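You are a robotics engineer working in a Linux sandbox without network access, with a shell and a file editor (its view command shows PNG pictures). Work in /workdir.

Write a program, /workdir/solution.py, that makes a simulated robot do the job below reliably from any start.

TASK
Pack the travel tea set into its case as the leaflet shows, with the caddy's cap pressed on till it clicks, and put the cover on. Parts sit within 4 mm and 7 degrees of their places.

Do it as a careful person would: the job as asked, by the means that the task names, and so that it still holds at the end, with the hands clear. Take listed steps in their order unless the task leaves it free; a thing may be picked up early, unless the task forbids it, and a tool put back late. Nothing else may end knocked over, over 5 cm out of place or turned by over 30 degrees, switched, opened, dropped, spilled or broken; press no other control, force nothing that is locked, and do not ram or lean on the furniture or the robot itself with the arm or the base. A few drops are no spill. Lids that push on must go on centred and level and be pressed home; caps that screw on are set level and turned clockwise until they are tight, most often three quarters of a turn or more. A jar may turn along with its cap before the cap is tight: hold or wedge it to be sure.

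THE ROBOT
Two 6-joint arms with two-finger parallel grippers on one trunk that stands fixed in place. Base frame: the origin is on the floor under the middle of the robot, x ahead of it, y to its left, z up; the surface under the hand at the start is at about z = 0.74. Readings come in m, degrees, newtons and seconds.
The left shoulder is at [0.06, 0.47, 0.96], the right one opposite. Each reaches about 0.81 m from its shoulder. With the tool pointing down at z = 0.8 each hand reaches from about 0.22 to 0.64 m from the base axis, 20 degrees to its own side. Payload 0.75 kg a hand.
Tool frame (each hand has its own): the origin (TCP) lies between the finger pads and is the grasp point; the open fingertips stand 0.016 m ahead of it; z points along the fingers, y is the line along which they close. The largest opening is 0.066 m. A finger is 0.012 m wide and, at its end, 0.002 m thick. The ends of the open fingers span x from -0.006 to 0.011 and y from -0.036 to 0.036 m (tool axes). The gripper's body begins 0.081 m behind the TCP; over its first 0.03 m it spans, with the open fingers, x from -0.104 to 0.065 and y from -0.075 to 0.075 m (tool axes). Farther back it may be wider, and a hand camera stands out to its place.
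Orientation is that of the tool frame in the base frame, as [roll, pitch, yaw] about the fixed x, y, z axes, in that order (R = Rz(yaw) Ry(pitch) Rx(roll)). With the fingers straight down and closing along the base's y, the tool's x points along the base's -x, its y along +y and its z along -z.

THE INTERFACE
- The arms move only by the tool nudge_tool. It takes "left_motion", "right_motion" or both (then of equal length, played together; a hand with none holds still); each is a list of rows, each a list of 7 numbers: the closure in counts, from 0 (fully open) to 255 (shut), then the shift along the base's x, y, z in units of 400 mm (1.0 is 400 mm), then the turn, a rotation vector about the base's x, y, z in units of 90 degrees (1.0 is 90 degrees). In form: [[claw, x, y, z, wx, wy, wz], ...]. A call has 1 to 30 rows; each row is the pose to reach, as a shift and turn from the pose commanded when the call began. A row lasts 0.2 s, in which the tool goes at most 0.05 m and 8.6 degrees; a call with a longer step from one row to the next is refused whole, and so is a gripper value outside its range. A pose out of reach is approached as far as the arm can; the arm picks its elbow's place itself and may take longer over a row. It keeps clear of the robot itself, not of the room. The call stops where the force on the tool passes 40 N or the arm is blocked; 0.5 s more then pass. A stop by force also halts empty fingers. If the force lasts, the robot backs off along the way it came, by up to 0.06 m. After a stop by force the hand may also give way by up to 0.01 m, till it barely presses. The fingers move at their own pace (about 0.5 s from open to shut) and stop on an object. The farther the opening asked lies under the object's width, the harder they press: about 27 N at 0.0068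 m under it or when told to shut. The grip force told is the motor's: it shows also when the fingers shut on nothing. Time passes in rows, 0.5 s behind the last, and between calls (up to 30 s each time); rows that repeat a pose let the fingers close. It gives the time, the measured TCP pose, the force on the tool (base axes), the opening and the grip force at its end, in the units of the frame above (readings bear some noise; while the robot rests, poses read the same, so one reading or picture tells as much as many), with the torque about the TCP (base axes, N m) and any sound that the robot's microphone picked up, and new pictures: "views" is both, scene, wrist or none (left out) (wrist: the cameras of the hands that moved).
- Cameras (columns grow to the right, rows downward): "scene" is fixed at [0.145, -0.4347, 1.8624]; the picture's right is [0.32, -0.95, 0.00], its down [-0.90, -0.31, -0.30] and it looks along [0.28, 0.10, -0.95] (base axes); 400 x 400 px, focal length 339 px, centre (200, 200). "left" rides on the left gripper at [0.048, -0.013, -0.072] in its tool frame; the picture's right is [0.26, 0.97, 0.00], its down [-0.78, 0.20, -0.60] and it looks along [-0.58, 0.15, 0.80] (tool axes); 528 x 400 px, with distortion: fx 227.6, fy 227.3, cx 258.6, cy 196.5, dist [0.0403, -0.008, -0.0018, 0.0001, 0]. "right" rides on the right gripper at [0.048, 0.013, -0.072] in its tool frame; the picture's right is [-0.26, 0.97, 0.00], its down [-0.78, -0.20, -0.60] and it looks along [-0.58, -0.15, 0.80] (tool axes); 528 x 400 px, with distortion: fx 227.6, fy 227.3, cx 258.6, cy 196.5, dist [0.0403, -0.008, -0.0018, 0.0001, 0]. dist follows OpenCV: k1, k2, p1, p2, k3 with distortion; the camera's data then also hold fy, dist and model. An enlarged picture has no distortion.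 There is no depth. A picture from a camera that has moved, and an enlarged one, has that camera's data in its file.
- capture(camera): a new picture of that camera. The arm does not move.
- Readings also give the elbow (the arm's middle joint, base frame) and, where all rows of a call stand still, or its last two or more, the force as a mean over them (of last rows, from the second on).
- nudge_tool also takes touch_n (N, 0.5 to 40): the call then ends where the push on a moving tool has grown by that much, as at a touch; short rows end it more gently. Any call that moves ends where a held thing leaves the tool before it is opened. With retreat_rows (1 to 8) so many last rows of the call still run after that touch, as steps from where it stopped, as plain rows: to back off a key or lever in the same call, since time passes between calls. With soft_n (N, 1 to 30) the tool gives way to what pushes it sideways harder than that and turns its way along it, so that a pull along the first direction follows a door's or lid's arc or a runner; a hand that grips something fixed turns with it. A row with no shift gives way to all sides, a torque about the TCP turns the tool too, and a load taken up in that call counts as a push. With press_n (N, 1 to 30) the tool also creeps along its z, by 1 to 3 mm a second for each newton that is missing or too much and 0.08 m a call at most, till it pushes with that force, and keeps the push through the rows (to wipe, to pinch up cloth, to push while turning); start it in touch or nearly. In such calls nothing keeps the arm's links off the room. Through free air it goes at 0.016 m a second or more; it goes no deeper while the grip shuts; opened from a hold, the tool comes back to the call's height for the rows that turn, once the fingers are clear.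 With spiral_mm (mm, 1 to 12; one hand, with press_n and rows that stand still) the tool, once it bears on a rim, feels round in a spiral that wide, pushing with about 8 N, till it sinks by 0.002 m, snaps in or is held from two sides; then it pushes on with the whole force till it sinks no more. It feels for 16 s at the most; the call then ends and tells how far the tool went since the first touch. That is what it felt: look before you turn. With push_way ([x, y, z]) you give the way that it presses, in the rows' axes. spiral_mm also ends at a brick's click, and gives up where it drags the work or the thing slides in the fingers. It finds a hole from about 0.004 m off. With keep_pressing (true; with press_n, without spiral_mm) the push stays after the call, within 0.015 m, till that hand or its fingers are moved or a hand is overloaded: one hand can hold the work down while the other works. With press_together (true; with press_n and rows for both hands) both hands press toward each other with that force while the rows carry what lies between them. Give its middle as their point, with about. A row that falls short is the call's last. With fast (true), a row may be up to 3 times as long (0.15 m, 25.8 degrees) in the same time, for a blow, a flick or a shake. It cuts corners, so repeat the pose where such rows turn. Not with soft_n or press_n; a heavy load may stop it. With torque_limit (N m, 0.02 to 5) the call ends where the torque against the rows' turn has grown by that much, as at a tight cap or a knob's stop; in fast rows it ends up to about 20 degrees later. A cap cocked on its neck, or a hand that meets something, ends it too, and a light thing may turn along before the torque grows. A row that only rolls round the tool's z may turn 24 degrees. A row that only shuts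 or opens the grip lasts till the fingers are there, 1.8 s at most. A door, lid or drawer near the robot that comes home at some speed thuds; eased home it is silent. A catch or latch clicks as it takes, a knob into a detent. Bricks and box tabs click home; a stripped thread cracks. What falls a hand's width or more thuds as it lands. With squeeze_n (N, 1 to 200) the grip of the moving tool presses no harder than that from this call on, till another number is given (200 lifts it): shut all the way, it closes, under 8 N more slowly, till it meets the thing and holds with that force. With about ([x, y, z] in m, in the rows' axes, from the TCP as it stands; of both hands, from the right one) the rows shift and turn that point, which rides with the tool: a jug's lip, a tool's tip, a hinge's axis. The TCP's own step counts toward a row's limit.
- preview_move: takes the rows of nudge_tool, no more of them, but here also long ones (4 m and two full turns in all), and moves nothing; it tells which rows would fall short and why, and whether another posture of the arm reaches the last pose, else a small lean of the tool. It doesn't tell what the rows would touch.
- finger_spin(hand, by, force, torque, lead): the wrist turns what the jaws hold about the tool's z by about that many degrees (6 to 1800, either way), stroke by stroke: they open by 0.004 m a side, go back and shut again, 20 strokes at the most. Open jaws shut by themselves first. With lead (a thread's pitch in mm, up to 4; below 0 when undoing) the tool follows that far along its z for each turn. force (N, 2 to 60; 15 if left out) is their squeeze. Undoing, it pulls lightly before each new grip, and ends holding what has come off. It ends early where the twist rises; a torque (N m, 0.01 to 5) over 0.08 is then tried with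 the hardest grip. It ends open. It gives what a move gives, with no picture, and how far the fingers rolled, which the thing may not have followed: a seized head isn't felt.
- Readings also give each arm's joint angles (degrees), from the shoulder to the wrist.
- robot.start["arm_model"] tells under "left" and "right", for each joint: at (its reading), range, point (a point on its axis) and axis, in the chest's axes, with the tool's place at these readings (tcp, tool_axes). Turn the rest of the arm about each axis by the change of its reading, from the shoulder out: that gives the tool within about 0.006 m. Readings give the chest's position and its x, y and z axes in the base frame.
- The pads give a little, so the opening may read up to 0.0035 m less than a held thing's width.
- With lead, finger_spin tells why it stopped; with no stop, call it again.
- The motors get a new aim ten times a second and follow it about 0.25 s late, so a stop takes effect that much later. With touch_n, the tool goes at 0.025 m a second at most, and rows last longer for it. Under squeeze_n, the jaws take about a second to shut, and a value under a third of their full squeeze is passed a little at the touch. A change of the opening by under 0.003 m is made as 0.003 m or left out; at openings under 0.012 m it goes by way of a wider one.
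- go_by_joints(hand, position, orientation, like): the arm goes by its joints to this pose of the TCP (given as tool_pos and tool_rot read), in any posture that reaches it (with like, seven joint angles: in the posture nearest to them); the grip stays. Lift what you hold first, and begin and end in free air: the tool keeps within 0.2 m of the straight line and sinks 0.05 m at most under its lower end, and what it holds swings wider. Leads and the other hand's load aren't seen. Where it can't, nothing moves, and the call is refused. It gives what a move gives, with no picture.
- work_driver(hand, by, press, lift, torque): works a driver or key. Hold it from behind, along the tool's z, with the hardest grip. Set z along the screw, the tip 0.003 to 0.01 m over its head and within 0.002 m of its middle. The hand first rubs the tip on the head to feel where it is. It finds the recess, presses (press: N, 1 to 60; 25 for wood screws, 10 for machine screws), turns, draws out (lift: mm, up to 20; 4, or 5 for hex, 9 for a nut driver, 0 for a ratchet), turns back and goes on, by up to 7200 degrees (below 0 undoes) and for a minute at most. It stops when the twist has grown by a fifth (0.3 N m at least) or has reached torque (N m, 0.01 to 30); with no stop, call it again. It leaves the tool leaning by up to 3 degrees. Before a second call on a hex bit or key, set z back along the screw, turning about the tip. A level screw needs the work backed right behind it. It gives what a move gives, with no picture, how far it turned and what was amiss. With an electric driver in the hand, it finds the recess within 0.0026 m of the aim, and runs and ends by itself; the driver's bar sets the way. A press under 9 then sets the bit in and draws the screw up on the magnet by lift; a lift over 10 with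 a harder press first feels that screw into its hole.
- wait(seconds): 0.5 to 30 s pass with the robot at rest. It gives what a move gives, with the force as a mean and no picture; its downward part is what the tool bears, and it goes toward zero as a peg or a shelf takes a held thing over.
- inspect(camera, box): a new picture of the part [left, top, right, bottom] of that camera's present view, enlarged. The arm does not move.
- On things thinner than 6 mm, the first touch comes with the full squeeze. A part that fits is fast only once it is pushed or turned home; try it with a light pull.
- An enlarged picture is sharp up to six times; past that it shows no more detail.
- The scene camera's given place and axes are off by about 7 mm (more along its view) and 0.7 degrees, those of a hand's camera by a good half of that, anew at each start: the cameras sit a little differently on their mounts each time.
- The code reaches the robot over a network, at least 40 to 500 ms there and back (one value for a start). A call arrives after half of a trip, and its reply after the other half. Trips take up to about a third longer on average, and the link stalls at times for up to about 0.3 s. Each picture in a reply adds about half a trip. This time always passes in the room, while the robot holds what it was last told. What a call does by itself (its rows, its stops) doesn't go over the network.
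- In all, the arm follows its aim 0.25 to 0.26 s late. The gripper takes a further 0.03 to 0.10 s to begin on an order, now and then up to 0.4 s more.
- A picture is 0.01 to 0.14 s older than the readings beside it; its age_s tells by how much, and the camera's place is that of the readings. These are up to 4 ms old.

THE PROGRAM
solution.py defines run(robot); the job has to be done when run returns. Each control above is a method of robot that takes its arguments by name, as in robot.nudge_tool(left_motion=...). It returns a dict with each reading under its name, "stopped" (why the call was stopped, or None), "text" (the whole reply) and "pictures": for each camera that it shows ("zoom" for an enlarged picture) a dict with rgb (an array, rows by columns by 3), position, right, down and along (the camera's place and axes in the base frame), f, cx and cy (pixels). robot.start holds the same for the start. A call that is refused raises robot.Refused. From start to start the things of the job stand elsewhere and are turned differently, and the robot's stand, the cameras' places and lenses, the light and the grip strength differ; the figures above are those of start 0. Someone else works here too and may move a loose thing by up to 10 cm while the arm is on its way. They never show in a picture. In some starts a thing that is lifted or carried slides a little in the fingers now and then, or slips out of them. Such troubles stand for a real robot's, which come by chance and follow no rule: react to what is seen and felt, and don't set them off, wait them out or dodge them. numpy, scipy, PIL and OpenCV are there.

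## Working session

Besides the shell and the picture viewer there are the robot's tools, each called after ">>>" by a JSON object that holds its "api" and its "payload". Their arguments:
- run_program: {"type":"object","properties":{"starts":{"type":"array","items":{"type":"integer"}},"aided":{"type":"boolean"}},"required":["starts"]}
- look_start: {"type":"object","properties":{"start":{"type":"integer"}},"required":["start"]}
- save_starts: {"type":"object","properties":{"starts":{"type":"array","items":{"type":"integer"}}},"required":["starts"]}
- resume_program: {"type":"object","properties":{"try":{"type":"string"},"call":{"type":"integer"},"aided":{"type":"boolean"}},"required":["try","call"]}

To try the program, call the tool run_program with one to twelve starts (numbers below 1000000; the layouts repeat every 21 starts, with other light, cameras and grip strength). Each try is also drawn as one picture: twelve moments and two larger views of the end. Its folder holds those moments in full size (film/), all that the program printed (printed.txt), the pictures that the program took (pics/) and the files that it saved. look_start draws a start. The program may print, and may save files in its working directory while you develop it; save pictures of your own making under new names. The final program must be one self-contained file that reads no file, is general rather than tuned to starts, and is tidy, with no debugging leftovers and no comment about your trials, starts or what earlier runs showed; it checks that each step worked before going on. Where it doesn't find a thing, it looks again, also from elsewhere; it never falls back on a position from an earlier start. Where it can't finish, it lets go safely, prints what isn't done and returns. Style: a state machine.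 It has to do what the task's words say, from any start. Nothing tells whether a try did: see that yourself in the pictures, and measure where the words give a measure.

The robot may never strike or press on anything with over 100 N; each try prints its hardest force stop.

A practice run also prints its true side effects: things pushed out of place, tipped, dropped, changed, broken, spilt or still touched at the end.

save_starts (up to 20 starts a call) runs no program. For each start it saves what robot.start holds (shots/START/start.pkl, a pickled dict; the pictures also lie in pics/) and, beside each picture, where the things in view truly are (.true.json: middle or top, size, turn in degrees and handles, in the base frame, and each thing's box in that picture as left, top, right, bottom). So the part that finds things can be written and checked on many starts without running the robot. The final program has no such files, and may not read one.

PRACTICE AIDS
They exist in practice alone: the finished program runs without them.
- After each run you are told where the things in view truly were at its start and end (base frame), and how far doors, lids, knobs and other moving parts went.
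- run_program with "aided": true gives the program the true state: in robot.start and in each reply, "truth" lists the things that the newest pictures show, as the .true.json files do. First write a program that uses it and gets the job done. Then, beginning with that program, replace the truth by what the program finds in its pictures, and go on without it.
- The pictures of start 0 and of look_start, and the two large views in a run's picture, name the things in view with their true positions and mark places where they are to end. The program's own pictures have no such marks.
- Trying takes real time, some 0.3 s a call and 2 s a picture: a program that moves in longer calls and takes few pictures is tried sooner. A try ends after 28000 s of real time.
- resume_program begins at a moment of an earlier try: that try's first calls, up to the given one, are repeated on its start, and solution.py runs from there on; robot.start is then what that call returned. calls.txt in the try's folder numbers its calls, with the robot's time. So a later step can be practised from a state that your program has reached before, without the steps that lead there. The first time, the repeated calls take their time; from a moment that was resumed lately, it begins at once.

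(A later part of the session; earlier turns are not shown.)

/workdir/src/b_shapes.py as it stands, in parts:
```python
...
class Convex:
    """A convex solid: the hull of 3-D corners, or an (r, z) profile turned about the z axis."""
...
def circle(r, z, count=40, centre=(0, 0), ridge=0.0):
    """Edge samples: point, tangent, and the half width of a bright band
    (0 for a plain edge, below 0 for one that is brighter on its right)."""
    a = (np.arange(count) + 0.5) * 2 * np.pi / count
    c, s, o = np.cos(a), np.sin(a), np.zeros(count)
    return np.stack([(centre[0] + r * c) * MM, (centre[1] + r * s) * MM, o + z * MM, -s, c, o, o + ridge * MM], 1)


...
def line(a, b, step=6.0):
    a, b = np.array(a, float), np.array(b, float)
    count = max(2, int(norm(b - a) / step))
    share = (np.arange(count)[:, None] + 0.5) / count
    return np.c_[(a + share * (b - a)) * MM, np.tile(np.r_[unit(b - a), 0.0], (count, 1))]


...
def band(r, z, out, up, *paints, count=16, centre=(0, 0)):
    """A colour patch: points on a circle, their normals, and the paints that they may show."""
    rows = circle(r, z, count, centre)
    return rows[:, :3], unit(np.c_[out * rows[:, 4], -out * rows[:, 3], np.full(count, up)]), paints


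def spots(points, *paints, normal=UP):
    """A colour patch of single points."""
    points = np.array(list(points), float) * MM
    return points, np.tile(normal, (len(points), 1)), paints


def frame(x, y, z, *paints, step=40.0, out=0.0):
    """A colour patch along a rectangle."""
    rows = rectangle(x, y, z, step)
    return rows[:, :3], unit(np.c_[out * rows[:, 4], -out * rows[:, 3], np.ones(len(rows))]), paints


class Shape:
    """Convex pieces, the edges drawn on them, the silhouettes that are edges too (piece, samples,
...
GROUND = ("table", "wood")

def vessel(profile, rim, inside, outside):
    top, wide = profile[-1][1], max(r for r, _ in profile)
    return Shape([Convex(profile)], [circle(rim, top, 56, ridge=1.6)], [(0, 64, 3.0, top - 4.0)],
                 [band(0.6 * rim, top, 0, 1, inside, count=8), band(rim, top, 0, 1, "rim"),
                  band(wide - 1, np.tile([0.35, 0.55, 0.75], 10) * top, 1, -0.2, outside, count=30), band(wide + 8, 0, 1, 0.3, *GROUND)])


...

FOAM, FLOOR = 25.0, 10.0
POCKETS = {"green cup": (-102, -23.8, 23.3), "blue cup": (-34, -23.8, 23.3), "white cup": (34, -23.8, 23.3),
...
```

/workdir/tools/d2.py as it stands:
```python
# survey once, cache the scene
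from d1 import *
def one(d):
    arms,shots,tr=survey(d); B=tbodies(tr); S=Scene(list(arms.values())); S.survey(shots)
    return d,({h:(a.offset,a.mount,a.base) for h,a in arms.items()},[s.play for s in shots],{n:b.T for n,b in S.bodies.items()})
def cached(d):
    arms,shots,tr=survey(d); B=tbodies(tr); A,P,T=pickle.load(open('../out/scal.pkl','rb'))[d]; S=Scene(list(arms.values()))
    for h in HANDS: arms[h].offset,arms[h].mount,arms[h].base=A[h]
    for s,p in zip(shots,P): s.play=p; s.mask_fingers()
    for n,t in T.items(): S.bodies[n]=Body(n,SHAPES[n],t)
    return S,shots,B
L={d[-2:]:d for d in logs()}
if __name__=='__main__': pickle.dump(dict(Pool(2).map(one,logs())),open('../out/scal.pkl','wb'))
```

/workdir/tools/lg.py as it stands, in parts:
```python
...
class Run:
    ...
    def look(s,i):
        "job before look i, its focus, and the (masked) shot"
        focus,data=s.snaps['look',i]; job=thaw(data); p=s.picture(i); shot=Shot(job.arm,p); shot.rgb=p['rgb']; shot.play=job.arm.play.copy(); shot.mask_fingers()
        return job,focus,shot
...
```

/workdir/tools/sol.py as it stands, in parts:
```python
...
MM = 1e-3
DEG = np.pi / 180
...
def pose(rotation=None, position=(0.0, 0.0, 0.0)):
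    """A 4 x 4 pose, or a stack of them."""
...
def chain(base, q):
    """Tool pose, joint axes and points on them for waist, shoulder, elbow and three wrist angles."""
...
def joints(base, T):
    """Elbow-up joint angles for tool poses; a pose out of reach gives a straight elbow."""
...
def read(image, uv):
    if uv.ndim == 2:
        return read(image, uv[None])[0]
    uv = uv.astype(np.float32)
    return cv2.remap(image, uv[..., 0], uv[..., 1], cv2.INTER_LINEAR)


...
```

View /workdir/out/m1.png

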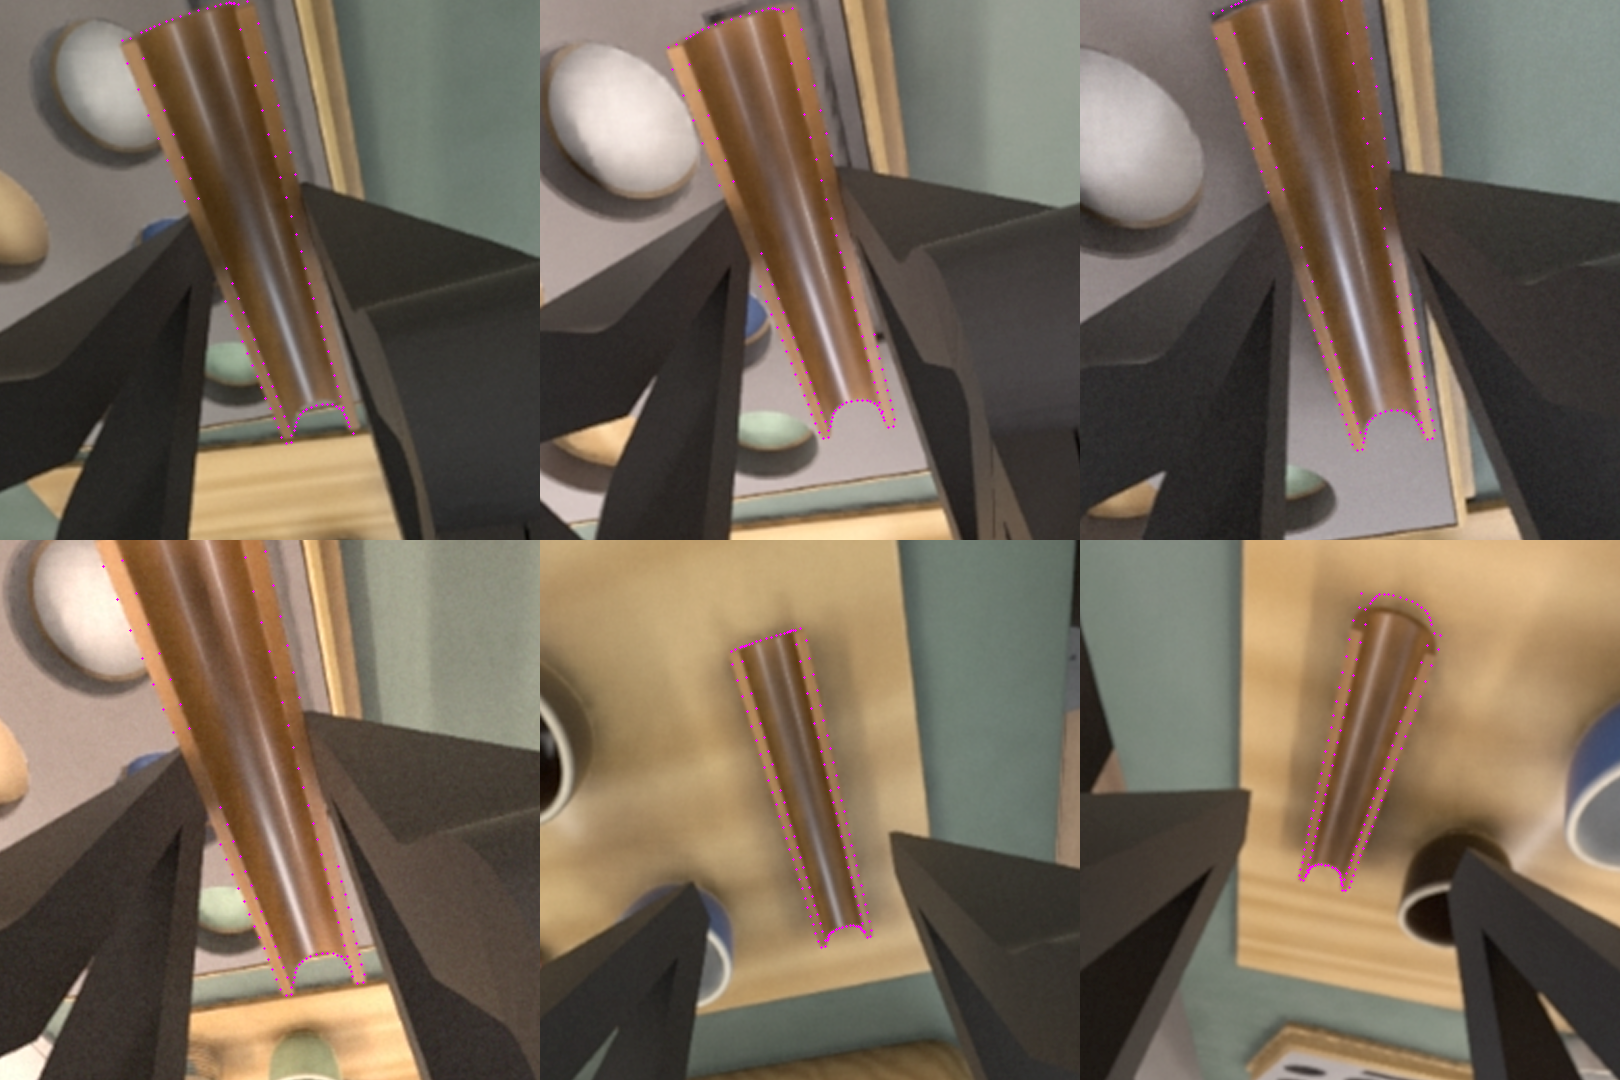

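```bash
cd /workdir/tools; python - <<'E'
import re
f='/workdir/src/b_shapes.py'; s=open(f).read()
a=s.index('def vessel('); b=s.index('FOAM, FLOOR =')
s=s[:a]+'''def vessel(profile, rim, thick, inside, outside):
    """An open pot with a round lip, which is centred level with its profile's last point."""
    top, wide = profile[-1][1], max(r for r, _ in profile)
    return Shape([Convex(profile)], [circle(rim + 0.2, top + 0.4, 56, ridge=1.6)], [(0, 64, 3.0, top - 3.0)],
                 [band(0.6 * rim, top, 0, 1, inside, count=8), band(rim, top + 0.4, 0, 1, "rim"),
                  band(wide - 1, np.tile([0.35, 0.55, 0.75], 10) * top, 1, -0.2, outside, count=30),
                  band(wide + 8, 0, 1, 0.3, *GROUND)], fine=[circle(rim, top, 56, ridge=thick)])


def cup(inside, outside):
    return vessel([(14, 0), (18.45, 4.5), (20.75, 9), (22, 15), (23.6, 33)], 21.85, 1.05, inside, outside)


def trough(section, *sides):
    return Convex([(x, side * y, z) for x in (-53, 53) for side in sides for y, z in section])


PARTS = {
    "scoop": Shape(
        [trough([(0, 0), (4, 0.6), (8, 2.7), (10.4, 7), (10.9, 11), (10.9, 14.3)], -1, 1)],
        [line((-52, y, 14.3), (52, y, 14.3), 4) for y in (-10.9, -8.05, 8.05, 10.9)]
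        + [line((x, side * a[0], a[1]), (x, side * b[0], b[1]), 1.2) for x in (-53, 53) for side in (-1, 1)
           for a, b in (((0, 2.7), (3.3, 3.1)), ((3.3, 3.1), (6.5, 5.5)), ((6.5, 5.5), (8.05, 11)), ((8.05, 14.3), (10.9, 14.3)))],
        [(0, 90, -1, 13.8)],
        [spots(itertools.product(range(-30, 31, 12), (-5, 5), [8]), "scoop"),
         spots(itertools.product((-47, 47), (-5, 0, 5), [6]), "scoop"), frame(62, 21, 4, *GROUND, step=14, out=0.5)],
        walls=[trough(part, side) for side in (-1, 1) for part in (
            [(0, 0), (4, 0.6), (8, 2.7), (6.5, 5.5), (0, 2.7)], [(8, 2.7), (10.9, 9), (10.9, 14.3), (8.05, 14.3), (6.5, 5.5)])]),
    "green cup": cup("green inside", "green"),
    "blue cup": cup("blue inside", "blue"),
    "white cup": cup("white inside", "white"),
    "black cup": cup("black inside", "black"),
    "pot": vessel([(21, 0), (27.7, 6), (29.55, 11), (30, 17), (29.75, 30), (28.45, 44.9)], 26.95, 1.05, "clay inside", "clay"),
    "pitcher": vessel([(19, 0), (24.6, 6), (26.45, 11), (27.05, 17), (26.35, 35), (24.95, 59.1)], 23.8, 1.2, "cream inside", "cream"),
    "caddy": Shape(
        [Convex([(21.55, 0), (22.55, 1), (22.55, 50), (21.55, 51)]), Convex([(20.1, 51), (20.1, 61.5), (18.8, 62.4)])],
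        [circle(18.8, 62.4), circle(22.55, 43.5), circle(22.55, 7.5)], [(0, 56, -1, 49), (1, 40, 54, 62)],
        [band(12, 63, 0, 1, "foil"), band(22.5, 36, 1, 0, "label"), band(22.5, 14, 1, 0, "label"),
         band(31, 0, 1, 0.3, *GROUND)]),
    "cap": Shape(
        [Convex([(22.7, -0.3), (22.7, 14.35), (21.25, 16)])], [circle(21.25, 16, 56)], [(0, 56, -1, 13.8)],
        [band(18, 16, 0, 1, "tin"), band(8, 16, 0, 1, "tin", count=6), band(23, 7, 1, 0, "tin side"),
         band(31, 0, 1, 0.6, *GROUND)], fine=[circle(21.25, 16, 56), circle(22.7, 14.35, 56)]),
    "infuser": Shape(
        [Convex([(26.9, 25.3), (26.9, 36.6)]), Convex([(21, 0), (23.1, 2), (23.1, 25.3)])],
        [circle(25.2, 36.6, 56, ridge=1.7)], [(0, 56, 24, 35.5), (1, 48, -1, 24)],
        [band(14, 37, 0, 1, "steel inside", count=8), band(25, 37, 0, 1, "steel"), band(23, 14, 1, -0.4, "mesh"),
         band(34, 0, 1, 0.3, *GROUND)], fine=[circle(26.9, 36.6, 56), circle(23.5, 36.6, 56)]),
    "lid": Shape(
        [Convex([(27.5, 7), (27.35, 9.2), (18, 12), (7, 14)]), Convex([(7.9, 13), (6.9, 25), (6.7, 26.8)]),
         Convex([(21, 0), (21, 7)])],
        [], [(0, 72, 0, 30)],
        [band(23, 10, 0, 1, "lid"), band(12, 13, 0, 1, "lid", count=8), band(36, 2, 1, 0.8, *GROUND)],
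        fine=[circle(27.35, 9.2, 60), circle(6.7, 26.8, 20)]),
}

'''+s[b:]
open(f,'w').write(s)
E
cat d1.py; cat p1.py; cat ../runs/018_start2/trace.txt | sed -n 140,200p | cut -c1-170
```

```text
from dev import *
from multiprocessing import Pool
def report(S,B):
    o=''; E={}
    # align on the case and board
    P=[(S.bodies[n].middle,B[n].centre) for n in PARTS if n in S.bodies and n in B]; off=np.median([a-b for a,b in P],0) if P else np.zeros(3)
    o+=f'off{(off*1e3).round(0)} '
    for n in SHAPES:
        if n not in S.bodies: o+=f' {n}:MISSING'; continue
        b=S.bodies[n]; sc=getattr(b,'score',1)
        if n not in B: o+=f' {n[:3]}?{sc:.2f}'; continue
        e=norm(b.middle-B[n].centre-off)*1e3; dt=lean(b.T)/DEG-B[n].tilt; dy=0 if b.shape.round else ((heading(b.T)-heading(B[n].T))/DEG+90)%180-90
        if n=='case': dy=((heading(b.T)-heading(B[n].T))/DEG+180)%360-180
        o+=f' {n[:3]}{sc*100:.0f}/{e:.0f}'+(f'(t{B[n].tilt:.0f}{dt:+.0f})' if abs(dt)>2 or B[n].tilt else '')+(f'(y{dy:+.0f})' if abs(dy)>2 else '')
    return o
def one(d):
    arms,shots,tr=survey(d); B=tbodies(tr); t0=time.time(); S=Scene(list(arms.values())); S.survey(shots)
    return d[-2:]+' %.0fs '%(time.time()-t0)+report(S,B)
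if __name__=='__main__':
    L=[d for d in logs() if len(sys.argv)<2 or d[-2:] in sys.argv[1:]]
    for o in Pool(2).imap(one,L): print(o,flush=True)
from d2 import *
def scenes():
    out={}
    for k,d in L.items(): S,shots,B=cached(d); out[int(k)%21]=(S,[shots[0].arm,shots[-1].arm])
    for i in range(21):
        if i in out: continue
        st=pickle.load(open(f'../shots/{i}/start.pkl','rb'))
        class R: start=st
        arms=[Arm(R,h) for h in HANDS]; S=Scene(arms); tr=[]
        import json
        for f in sorted(glob.glob(f'../shots/{i}/**/*scene*.true.json',recursive=True)):
            j=json.load(open(f)); tr+=j if isinstance(j,list) else j.get('things',j)
        S.bodies=tbodies(tr); out[i]=(S,arms)
    return out
def one(a):
    i,(S,arms)=a; o=f'{i:2d} '; t0=time.time()
    for n,(par,at,ent) in SEATS.items():
        if n not in S.bodies or par not in S.bodies: o+=f' {n[:3]}?'; continue
        goal=S.bodies[par].T@pose(None,np.array(at)*MM+(.002*UP if n=='scoop' else 0)); o+=f' {n[:3]}:'
        for _ in range(3):
            g=plan(S,arms,n,goal)
            if g is None: o+='NONE'; break
            o+=f'{g.arm.hand[0].upper()}{(np.pi-lean(g.take))/DEG:.0f}/{(np.pi-lean(g.leave))/DEG:.0f}'+(f'[{g.cost:.0f}]' if g.cost>6 else '')
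            if g.goal is None: break
            S.bodies[n].T=g.goal
        S.bodies[n].T=goal
    return o+' %.0fs'%(time.time()-t0)
if __name__=='__main__':
    A=scenes()
    for v in A.values():
        for a in v[1]: a.robot=None; a.reply=None
    for o in Pool(2).imap(one,[e for e in sorted(A.items()) if len(sys.argv)<2 or str(e[0]) in sys.argv[1:]]): print(o,flush=True)
      miss [ 0.3 -0.1  0.8] f [2.2 0.9 3.5]
      miss [1.  0.5 0.9] f [1.5 0.7 5.3]
350 release w=52.9 f=[0.2 0.8 6.3]
   look 353: 2 seen | infuser 0.70 [ 12.  -10.1  -3. ] tilt 1/0 
== lid right cost 2.4 tilt 32/33 seat t=594 cpu=71 wall=438
   look 357: 2 seen | lid 0.91 [15.7 -5.7  0.5] tilt 1/0 
   look 359: 2 seen | lid 0.90 [15.5 -6.1  0.5] tilt 1/0 
362 carry w=14.0 f=[-5.4 -4.5  3.1]
   look 365: 2 seen | infuser UNSEEN [ 12. -10.  -3.] tilt 1/0 | held 0.88 [11.4 -7.9 -0. ] tilt 2/1 grip [-1.3  0.   0.9  0.3 -1.3 -0.3]
   look 367: 2 seen | infuser UNSEEN [ 12. -10.  -3.] tilt 1/0 | held 0.92 [10.4 -7.1 -1. ] tilt 0/2 grip [-1.3  0.   0.9  0.2 -1.2 -0.3]
   look 369: 2 seen | infuser UNSEEN [ 12. -10.  -3.] tilt 1/0 | held 0.89 [13.  -7.9  0.3] tilt 0/2 grip [-1.3  0.   1.   0.3 -1.5 -0.3]
      miss [-0.6  1.5  2.6] f [-2.4 -0.6  8.6]
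372 release w=14.0 f=[-2.5 -0.7  8.8]
   look 375: 2 seen | lid 0.92 [11.2 -5.5  0.1] tilt 2/0 
== cover right cost 0.1 tilt 0/0 seat t=625 cpu=72 wall=459
   look 380: 1 seen | cover 0.94 [ 3.3 -9.  -1. ] tilt 0/0 yaw -0.6 
   look 382: 1 seen | cover 0.87 [ 3.1 -9.7 -1. ] tilt 0/0 yaw -0.6 
385 carry w=15.7 f=[-1.9  0.9  3.6]
   look 390: 1 seen | case UNSEEN [ 8.9 -8.8 -0.2] tilt 0/0 yaw -1.1 | held 0.75 [ 8.2 -8.5 -0.5] tilt 1/1 yaw -1.1 grip [ 0.3 -0.3  0.6 -0.1  0.8  0.1]
   look 392: 1 seen | case UNSEEN [ 8.9 -8.8 -0.2] tilt 0/0 yaw -1.1 | held 0.75 [ 8.9 -9.2 -1.1] tilt 0/1 yaw -0.7 grip [ 0.3 -0.3  0.5 -0.1  0.4  0. ]
   look 394: 1 seen | case UNSEEN [ 8.9 -8.8 -0.2] tilt 0/0 yaw -1.1 | held 0.71 [ 8.4 -7.6 -0.6] tilt 1/0 yaw -0.9 grip [ 0.2 -0.3  0.6 -0.3  1.5  0.3]
      miss [0.4 0.5 1.3] f [1.4 0.6 0.7]
      miss [-0.5  0.2  0.5] f [1.5 0.9 0.2]
      miss [-0.2  0.2  3.4] f [ 0.5 -0.2  4.5]
399 release w=15.7 f=[0.  0.  5.1]
   look 402: 2 seen | cover 0.90 [ 7.3 -6.3 -0.6] tilt 1/0 yaw -1.1 
402 finish w=27.7 f=[ 0.2 -0.2 -5.8]
Not done: []
END calls=405 t=676 cpu=74 wall=489 {'scoop': 1, 'green cup': 1, 'blue cup': 1, 'white cup': 1, 'black cup': 1, 'pot': 1, 'pitcher': 1, 'blocked': 2, 'caddy': 1, 'cap': 1
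```

```bash
cd /workdir/tools; cp -r ../src ../src_v1; time python d1.py; cat d2.py
```

```text
21 35s off[ 5. -3. -0.]  cas100/4 boa100/0 cov100/8 bas100/33 lea?1.00 sco100/2 gre100/1 blu100/2 whi100/2 bla100/1 pot100/3 pit100/2 cad100/3 cap100/1 inf100/1 lid100/2
22 45s off[-1.  4. -0.]  cas100/2 boa100/1 cov100/3 bas100/33 lea100/1 sco100/1 gre100/1 blu100/1 whi100/4(t64-2) bla100/1 pot100/2 pit100/0 cad100/1 cap100/0 inf100/1 lid100/1
23 101s off[ 6. -3. -0.]  cas100/2 boa100/1 cov100/4 bas100/33 lea?1.00 sco100/1 gre100/2 blu100/1 whi100/1 bla100/1 pot100/1 pit100/1 cad100/2 cap100/1 inf100/1 lid100/1
24 72s off[ 1.  3. -0.]  cas100/2 boa100/1 cov100/3 bas100/33 lea100/3(y-2) sco100/1 gre100/1 blu100/1 whi100/2(t21-1) bla100/1 pot100/1 pit100/1 cad100/1 cap100/1 inf100/1 lid100/1
25 35s off[ 0.  2. -0.]  cas100/3 boa100/1 cov100/4 bas100/33 lea100/5 sco100/1 gre100/2 blu100/1 whi100/2 bla100/1 pot100/1 pit100/0 cad100/1 cap100/1 inf100/1 lid100/1
26 46s off[ 1.  5. -0.]  cas100/4 boa100/1 cov100/4 bas100/33 lea100/2(y-2) sco100/1 gre100/1 blu100/1 whi100/2(t64-1) bla100/1 pot100/1 pit100/1 cad100/1 cap100/0 inf100/1 lid100/1
27 40s off[-1.  1. -0.]  cas100/3 boa100/1 cov100/4 bas100/32 lea100/5 sco100/2 gre100/1 blu100/1 whi100/1 bla100/1 pot100/2 pit100/1 cad100/1 cap100/1 inf100/1 lid100/1
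28 76s off[1. 2. 0.]  cas100/3 boa100/1 cov100/2 bas100/33(y+3) lea100/5 sco100/0 gre100/1 blu100/2 whi100/1 bla100/1 pot100/1 pit100/1 cad100/1 cap100/1 inf100/1 lid100/1
29 38s off[-1.  1. -0.]  cas100/2 boa100/1 cov100/3 bas100/33 lea100/5 sco100/1 gre100/1 blu100/1 whi100/1 bla100/1 pot100/1 pit100/2 cad100/1 cap100/1 inf100/1 lid100/1
30 42s off[ 1.  1. -0.]  cas100/3 boa100/1 cov100/3 bas100/33 lea100/6 sco100/1 gre100/1 blu100/1 whi100/1 bla100/1 pot100/1 pit100/1 cad100/1 cap100/0 inf100/1 lid100/1
31 42s off[ 0.  3. -0.]  cas100/2 boa100/1 cov100/3 bas100/39 lea?1.00 sco100/0 gre100/1 blu100/1 whi100/1 bla100/1 pot100/1 pit100/1(t14-1) cad100/1 cap100/1 inf100/2 lid100/0
32 44s off[ 1.  1. -0.]  cas100/3 boa100/1 cov100/3 bas100/33 lea100/2(y-2) sco100/1 gre100/1 blu100/1 whi100/1(t18-0) bla100/0 pot100/1 pit100/2(t15-1) cad100/1 cap100/0 inf100/1 lid100/1
33 54s off[ 5. -0. -0.]  cas100/3 boa100/1 cov100/3 bas100/33 lea100/6(y-3) sco100/1 gre100/1 blu100/1 whi100/3(t65-2) bla100/1 pot100/2 pit100/2 cad100/1 cap100/1 inf100/1 lid100/2
35 53s off[ 1. -4.  0.]  cas100/4 boa100/2 cov100/8 bas100/32 lea100/10 sco100/2 gre100/1 blu100/2 whi100/4(t65-1) bla100/1 pot100/2(t19-1) pit100/2 cad100/2 cap100/1 inf100/1 lid100/2
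37 67s off[ 6. -0. -0.]  cas100/2 boa100/1 cov100/2 bas100/34(y+2) lea100/1 sco100/5(t42+124)(y+7) gre100/1 blu100/1 whi100/2 bla100/1 pot100/1 pit100/1 cad100/1 cap100/1 inf100/1 lid100/1
40 36s off[ 4. -3. -0.]  cas100/3 boa100/1 cov100/6 bas100/32(y+3) lea100/7 sco100/3(t18-3) gre100/1 blu100/1 whi100/2 bla100/1 pot100/2 pit100/1 cad100/2 cap100/0 inf100/1 lid100/1
# survey once, cache the scene
from d1 import *
def one(d):
    arms,shots,tr=survey(d); B=tbodies(tr); S=Scene(list(arms.values())); S.survey(shots)
    return d,({h:(a.offset,a.mount,a.base) for h,a in arms.items()},[s.play for s in shots],{n:b.T for n,b in S.bodies.items()})
def cached(d):
    arms,shots,tr=survey(d); B=tbodies(tr); A,P,T=pickle.load(open('../out/scal.pkl','rb'))[d]; S=Scene(list(arms.values()))
    for h in HANDS: arms[h].offset,arms[h].mount,arms[h].base=A[h]
    for s,p in zip(shots,P): s.play=p; s.mask_fingers()
    for n,t in T.items(): S.bodies[n]=Body(n,SHAPES[n],t)
    return S,shots,B
L={d[-2:]:d for d in logs()}
if __name__=='__main__': pickle.dump(dict(Pool(2).map(one,logs())),open('../out/scal.pkl','wb'))
real	7m3.151s
user	13m49.960s
sys	0m1.518s
```

```bash
cd /workdir/tools; python lg.py 018_start2 69 82; python lg.py 018_start2 196 206; grep -h -A1 "held" ../runs/018_start*/trace.txt | grep miss | awk '{print}' | head -70 | cut -c7-40 | paste - - - 
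```

```text
69 grasp r 2 d [0. 0. 0.] [0. 0. 0.] p [ 293.1 -195.8  779. ] q [ 49.  23. 118.   1.  38.   3.] f [1. 0. 6.] w45.0  
70 carry r 11 d [  4.   4. 101.] [ 2. -1.  0.] p [ 292.1 -196.4  869. ] q [ 49.  11. 115.   1.  54.   3.] f [ 0. -2. -7.] w44.8  
71 carry r 10 d [159. -58.  -7.] [-1. -0.  9.] p [ 449.8 -249.5  865.6] q [ 29.  26.  92.   1.  62. -27.] f [-10.  -4.   0.] w44.8  
72 capture set_down
73 set_down r 6 d [ -5.  -3. -44.] [-0.  1. -0.] p [ 449.4 -249.7  827.7] q [ 29.  29.  95.   1.  56. -27.] f [2. 1. 3.] w44.8  
74 capture set_down
75 set_down r 4 d [  1.   0. -16.] [ 0.  0. -0.] p [ 449.8 -249.   811.3] q [ 29.  31.  95.   1.  54. -27.] f [1. 2. 3.] w44.8  
76 capture set_down
77 set_down r 3 d [5. 4. 0.] [-0. -1. -0.] p [ 450.5 -249.6  809.1] q [ 29.  31.  95.   1.  54. -27.] f [-6. -4.  3.] w44.8  
78 set_down r 3 d [-1.  0. -0.] [-0.  0.  0.] p [ 450.3 -249.7  808. ] q [ 29.  31.  95.   1.  54. -27.] f [-6. -3.  2.] w44.8  
79 set_down r 5 d [ -4.  -3. -12.] [-0.  1.  0.] p [ 447.  -252.   797.1] q [ 29.  32.  95.   0.  53. -27.] f [-5. -2.  3.] w44.8  
80 set_down r 4 d [ 5.  3. -4.] [ 0. -1. -0.] p [ 450.5 -249.6  791.9] q [ 29.  33.  95.   1.  52. -27.] f [-7. -4.  3.] w44.8  
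81 set_down r 4 d [ -5.  -3. -11.] [-1.  1.  0.] p [ 451.4 -250.   788.6] q [ 29.  34.  95.   0.  51. -27.] f [ 1. -1. 11.] w44.8  
82 release r 2 d [0. 0. 0.] [0. 0. 0.] p [ 449.3 -251.5  782.7] q [ 29.  34.  95.   0.  51. -27.] f [-3. -2.  3.] w58.0  
196 capture approach
197 approach r 3 d [ 2.  6. -5.] [-0.  0.  0.] p [630.9 -26.8 822.2] q [ 40.  60.  51. -28.  21.  39.] f [-15. -14.   4.] w66.1  
198 approach r 3 d [-1. -2.  3.] [ 0.  0. -0.] p [630.9 -27.  821.9] q [ 40.  60.  51. -29.  21.  39.] f [ 8.  8. -0.] w66.1  
199 approach r 3 d [-0. -0. -0.] [-0. -0.  0.] p [630.8 -27.1 821.7] q [ 40.  60.  51. -29.  21.  39.] f [ 7.  7. -1.] w66.1  
200 approach r 3 d [0. 0. 0.] [ 0. -0.  0.] p [630.8 -27.4 821.4] q [ 40.  60.  51. -29.  21.  39.] f [ 2.  1. -1.] w66.1  
201 approach r 5 d [ 19.   7. -17.] [-0. -0. -0.] p [647.8 -21.1 807.5] q [ 40.  68.  39. -23.  25.  32.] f [-16. -15.   5.] w66.1  
202 grasp r 2 d [0. 0. 0.] [0. 0. 0.] p [648.4 -20.3 807.7] q [ 40.  68.  39. -23.  25.  32.] f [-17. -16.   5.] w49.9  
203 recover r 11 d [ -2.  -1. 100.] [ 1. -1.  0.] p [646.5 -22.5 881.7] q [ 40.  61.  38. -17.  33.  26.] f [ 9.  9. -6.] w49.9  
204 recover r 11 d [ 0.  1. 26.] [ 1. -1.  0.] p [647.9 -21.4 904.4] q [ 40.  60.  36. -16.  35.  25.] f [-0.  1. -8.] w49.9  
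205 carry r 19 d [ -98. -279.  -18.] [-27.  27.  41.] p [ 553.7 -299.4  911.2] q [ 13.  32.  73.  17.  70. -57.] f [16.  4. -2.] w49.9  
206 carry r 18 d [-18. -64. -15.] [35. -4. 42.] p [ 532.4 -365.4  907.1] q [  -4.   45.   65.   45.   98. -120.] f [-15.  -0.   0.] w49.9  
miss [0.7 0.4 0.9] f [2.3 0.9 5.7]	miss [-3.  -1.9 -2.6] f [-5.2 -3. 	miss [-1.2  0.  -0.2] f [2.2 1.  3
miss [ 0.4  0.3 -1.2] f [-0.1  0.2	miss [-0.  -0.2  0.3] f [ 2.1 -0.1	miss [ 0.1 -0.6  0.2] f [0.6 0.1 2
miss [-0.6 -0.8  1. ] f [-5.7  1.1	miss [-0.6  0.1 -1. ] f [0.2 0.5 3	miss [-0.3 -1.1 -0.8] f [1.9 0.4 3
miss [-0.1 -0.5  1.9] f [ 0.2 -0.3	miss [ 0.2 -0.3  0.2] f [2.2 0.8 3	miss [-0.6  1.5  2.6] f [-2.4 -0.6
miss [0.4 0.5 1.3] f [1.4 0.6 0.7]	miss [ 1.  -1.2  1.7] f [-0.5  0.4	miss [ 0.5 -0.1 -0.2] f [-0.2 -0.2
miss [-0.2  0.   1.3] f [0.5 1.6 3	miss [-0.2 -0.5  1.3] f [-6.1 13.9	miss [0.1 0.7 0.6] f [0.3 0.8 2.8]
miss [-0.4 -0.3 -0.5] f [1.  0.3 2	miss [0.2 0.2 2.8] f [-5.4 10.6  5	miss [0.9 0.2 0.9] f [1.2 0.  2.9]
miss [1.1 0.  1.3] f [-3.3  8.2  3	miss [-0.2  0.1  0.9] f [0.6 0.6 2	miss [ 0.4 -1.1  2.2] f [ 0.1 -1. 
miss [-0.6 -1.1 -2.3] f [-7.5 -5.3	miss [-0.9 -1.2  1.6] f [-0.1 -0.8	miss [ 0.6 -0.5  5.3] f [-6.8 -2.5
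miss [ 0.1 -0.4  0.2] f [-2.2  4.6	miss [0.4 0.4 1.7] f [0.2 0.7 2.9]	miss [-0.2 -1.   0.9] f [-3.5  5.9
miss [ 1.  -0.3  3.3] f [-10.7  -8	miss [-0.1 -0.6  0.4] f [-2.4  4.6	miss [ 0.5 -0.1  0.9] f [2.1 1.1 3
miss [-0.7 -0.4 -1.4] f [-3.2 -1.8	miss [ 0.5 -1.7  1.6] f [-0.4  0.5	miss [0.  0.7 1. ] f [0.7 0.9 2.8]
miss [-0.4  0.9  1.8] f [0.9 1.1 3	miss [ 0.1 -1.5  1.2] f [ 1.6 -3.8	miss [0.4 0.8 1. ] f [1.2 1.2 3.1]
miss [0.4 0.4 0.7] f [1.8 0.3 3.9]	miss [ 1.1 -1.1  2.7] f [ 1.8 -4.5	miss [-1.3 -0.1 -0.3] f [-1.9 -0.8
miss [-1.2  1.2 -1.9] f [-14.6  14	miss [ 0.1 -0.5  1. ] f [-1.   2.1	miss [ 0.5 -0.3 -1. ] f [-1.8 -1.2
miss [-0.8 -0.1  0.7] f [-6.4  8.8	miss [-0.8  0.1  1.1] f [-2.  -0.9	miss [ 1.  -0.2  0.1] f [-5.7 13. 
miss [0.  0.4 0.3] f [1.4 1.1 3.3]	miss [ 0.8 -0.6  3.3] f [ 3.8 -5.8	miss [ 0.  -0.4  0.7] f [-2.6  3.1
miss [-1.4 -0.4 -1.2] f [-5.9 -4.3	miss [ 0.4 -0.9  0.5] f [ 0.6 -0.7	miss [0.3 0.7 0.4] f [1.1 1.2 3. ]
miss [ 1.1 -0.1  1.5] f [ 1.  -1.4	miss [-0.  -0.4  0.1] f [-3.2  6. 	miss [ 0.5 -0.1  1.2] f [ 0.7 -1.4
miss [0.6 0.1 1. ] f [1.  0.4 2.7]	miss [ 0.2 -1.5  2.3] f [-0.1 -0.9	miss [ 0.4 -0.5 -0.9] f [0.8 1.5 3
miss [ 1.1 -0.6  0.7] f [-11.7  15	miss [ 0.1 -0.9  1.5] f [ 1.7 -2.1	miss [0.4 0.3 1.6] f [2.  1.5 2.9]
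miss [-1.  -0.1 -1.3] f [-1.1  0.7	miss [ 0.2 -0.   3.3] f [-1.9  4.9	miss [ 0.5 -0.3  0.4] f [2.2 0.4 3
miss [ 1.  -2.2  2.3] f [ 0.3 -1.1	miss [-0.5  0.1  0.4] f [-5.  -5.2	miss [ 0.3 -0.2  1.1] f [-6.2 10.3
miss [0.6 0.2 1. ] f [3.4 1.3 2.8]		
```

```bash
cd /workdir/tools; python - <<'E'
from lg import *
R=Run('018_start2'); job=R.look(76)[0]; a=job.arm
aim=a.aim.copy(); print('lag',(a.lag[6:12]/DEG).round(2), (a.lag[:6]/[MM,MM,MM,DEG,DEG,DEG]).round(2))
for i in range(77,82):
    e=R.log[i]; r=np.array(e['args']['right_motion']); B=chain(a.given_base,aim)[0]
    for row in r:
        T=pose(Rotation.from_rotvec(row[4:]*np.pi/2).as_matrix()@B[:3,:3],B[:3,3]+row[1:4]*.4); aim=joints(a.given_base,T)
        print('   ',(row[1:4]*400).round(1),(aim/DEG).round(2))
    a.reply=e['out']; print(i,'q',(a.q/DEG).round(2),'lag',((a.q-aim)/DEG).round(2),e['out']['right_mean force'],e['out']['right_joint angles'],e['out']['clock'])
E
```

```text
lag [0.3  0.69 0.46 0.1  0.08 0.24] [ 0.32 -0.97 -1.81  0.14  0.32 -0.15]
    [4.6 3.9 0.2] [ 29.17  30.47  94.41   0.85  53.89 -26.64]
    [4.6 3.9 0.2] [ 29.17  30.47  94.41   0.85  53.89 -26.64]
    [4.6 3.9 0.2] [ 29.17  30.47  94.41   0.85  53.89 -26.64]
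77 q [ 29.19  31.07  95.14   0.66  53.84 -26.7 ] lag [ 0.02  0.6   0.73 -0.18 -0.05 -0.06] [-6.61, -4.22, 2.27] [29.2, 31.2, 0.0, 94.9, 0.7, 54.0, -26.8] 160.1
    [-0.9  0.1 -0.5] [ 29.19  30.54  94.39   0.98  54.07 -27.16]
    [-0.9  0.1 -0.5] [ 29.19  30.54  94.39   0.98  54.07 -27.16]
    [-0.9  0.1 -0.5] [ 29.19  30.54  94.39   0.98  54.07 -27.16]
78 q [ 29.17  31.23  95.1    0.72  53.85 -26.75] lag [-0.02  0.69  0.71 -0.26 -0.22  0.4 ] [-5.39, -2.78, 1.95] [29.2, 31.4, 0.0, 94.9, 0.7, 54.0, -26.8] 161.3
    [-4.5 -2.5 -6.1] [ 29.17  30.78  95.39   1.05  53.49 -26.86]
    [-4.1 -2.9 -8.7] [ 29.17  31.1   95.4    0.88  53.19 -27.15]
    [ -4.5  -3.1 -11.7] [ 29.17  31.43  95.49   0.88  52.88 -27.15]
    [ -4.5  -3.1 -11.7] [ 29.17  31.43  95.49   0.88  52.88 -27.15]
    [ -4.5  -3.1 -11.7] [ 29.17  31.43  95.49   0.88  52.88 -27.15]
79 q [ 29.16  32.43  95.47   0.62  53.35 -26.81] lag [-0.01  1.   -0.02 -0.26  0.47  0.34] [-5.25, -2.95, 1.98] [29.2, 32.5, 0.0, 95.3, 0.5, 53.4, -26.8] 162.9
    [ 0.9  0.6 -3.4] [ 29.15  31.99  95.27   0.95  52.56 -26.91]
    [ 5.2  3.  -3.9] [ 29.15  32.32  94.77   0.96  51.82 -26.92]
    [ 5.2  3.  -3.9] [ 29.15  32.32  94.77   0.96  51.82 -26.92]
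    [ 5.2  3.  -3.9] [ 29.15  32.32  94.77   0.96  51.82 -26.92]
80 q [ 29.17  33.22  95.22   0.74  51.96 -26.79] lag [ 0.02  0.9   0.45 -0.22  0.14  0.13] [-7.56, -4.32, 2.22] [29.2, 33.3, 0.0, 95.1, 0.7, 52.1, -26.8] 164.3
    [-4.9 -2.8 -7.7] [ 29.16  32.83  95.65   0.91  51.34 -26.9 ]
    [ -5.1  -3.1 -11.4] [ 29.16  33.22  95.81   0.85  50.78 -26.91]
    [ -5.1  -3.1 -11.4] [ 29.16  33.22  95.81   0.85  50.78 -26.91]
    [ -5.1  -3.1 -11.4] [ 29.16  33.22  95.81   0.85  50.78 -26.91]
81 q [ 29.17  33.58  95.34   0.46  51.26 -26.72] lag [ 0.01  0.36 -0.47 -0.39  0.48  0.19] [1.41, 0.08, 10.64] [29.2, 33.6, 0.0, 95.2, 0.4, 51.3, -26.8] 165.7
```

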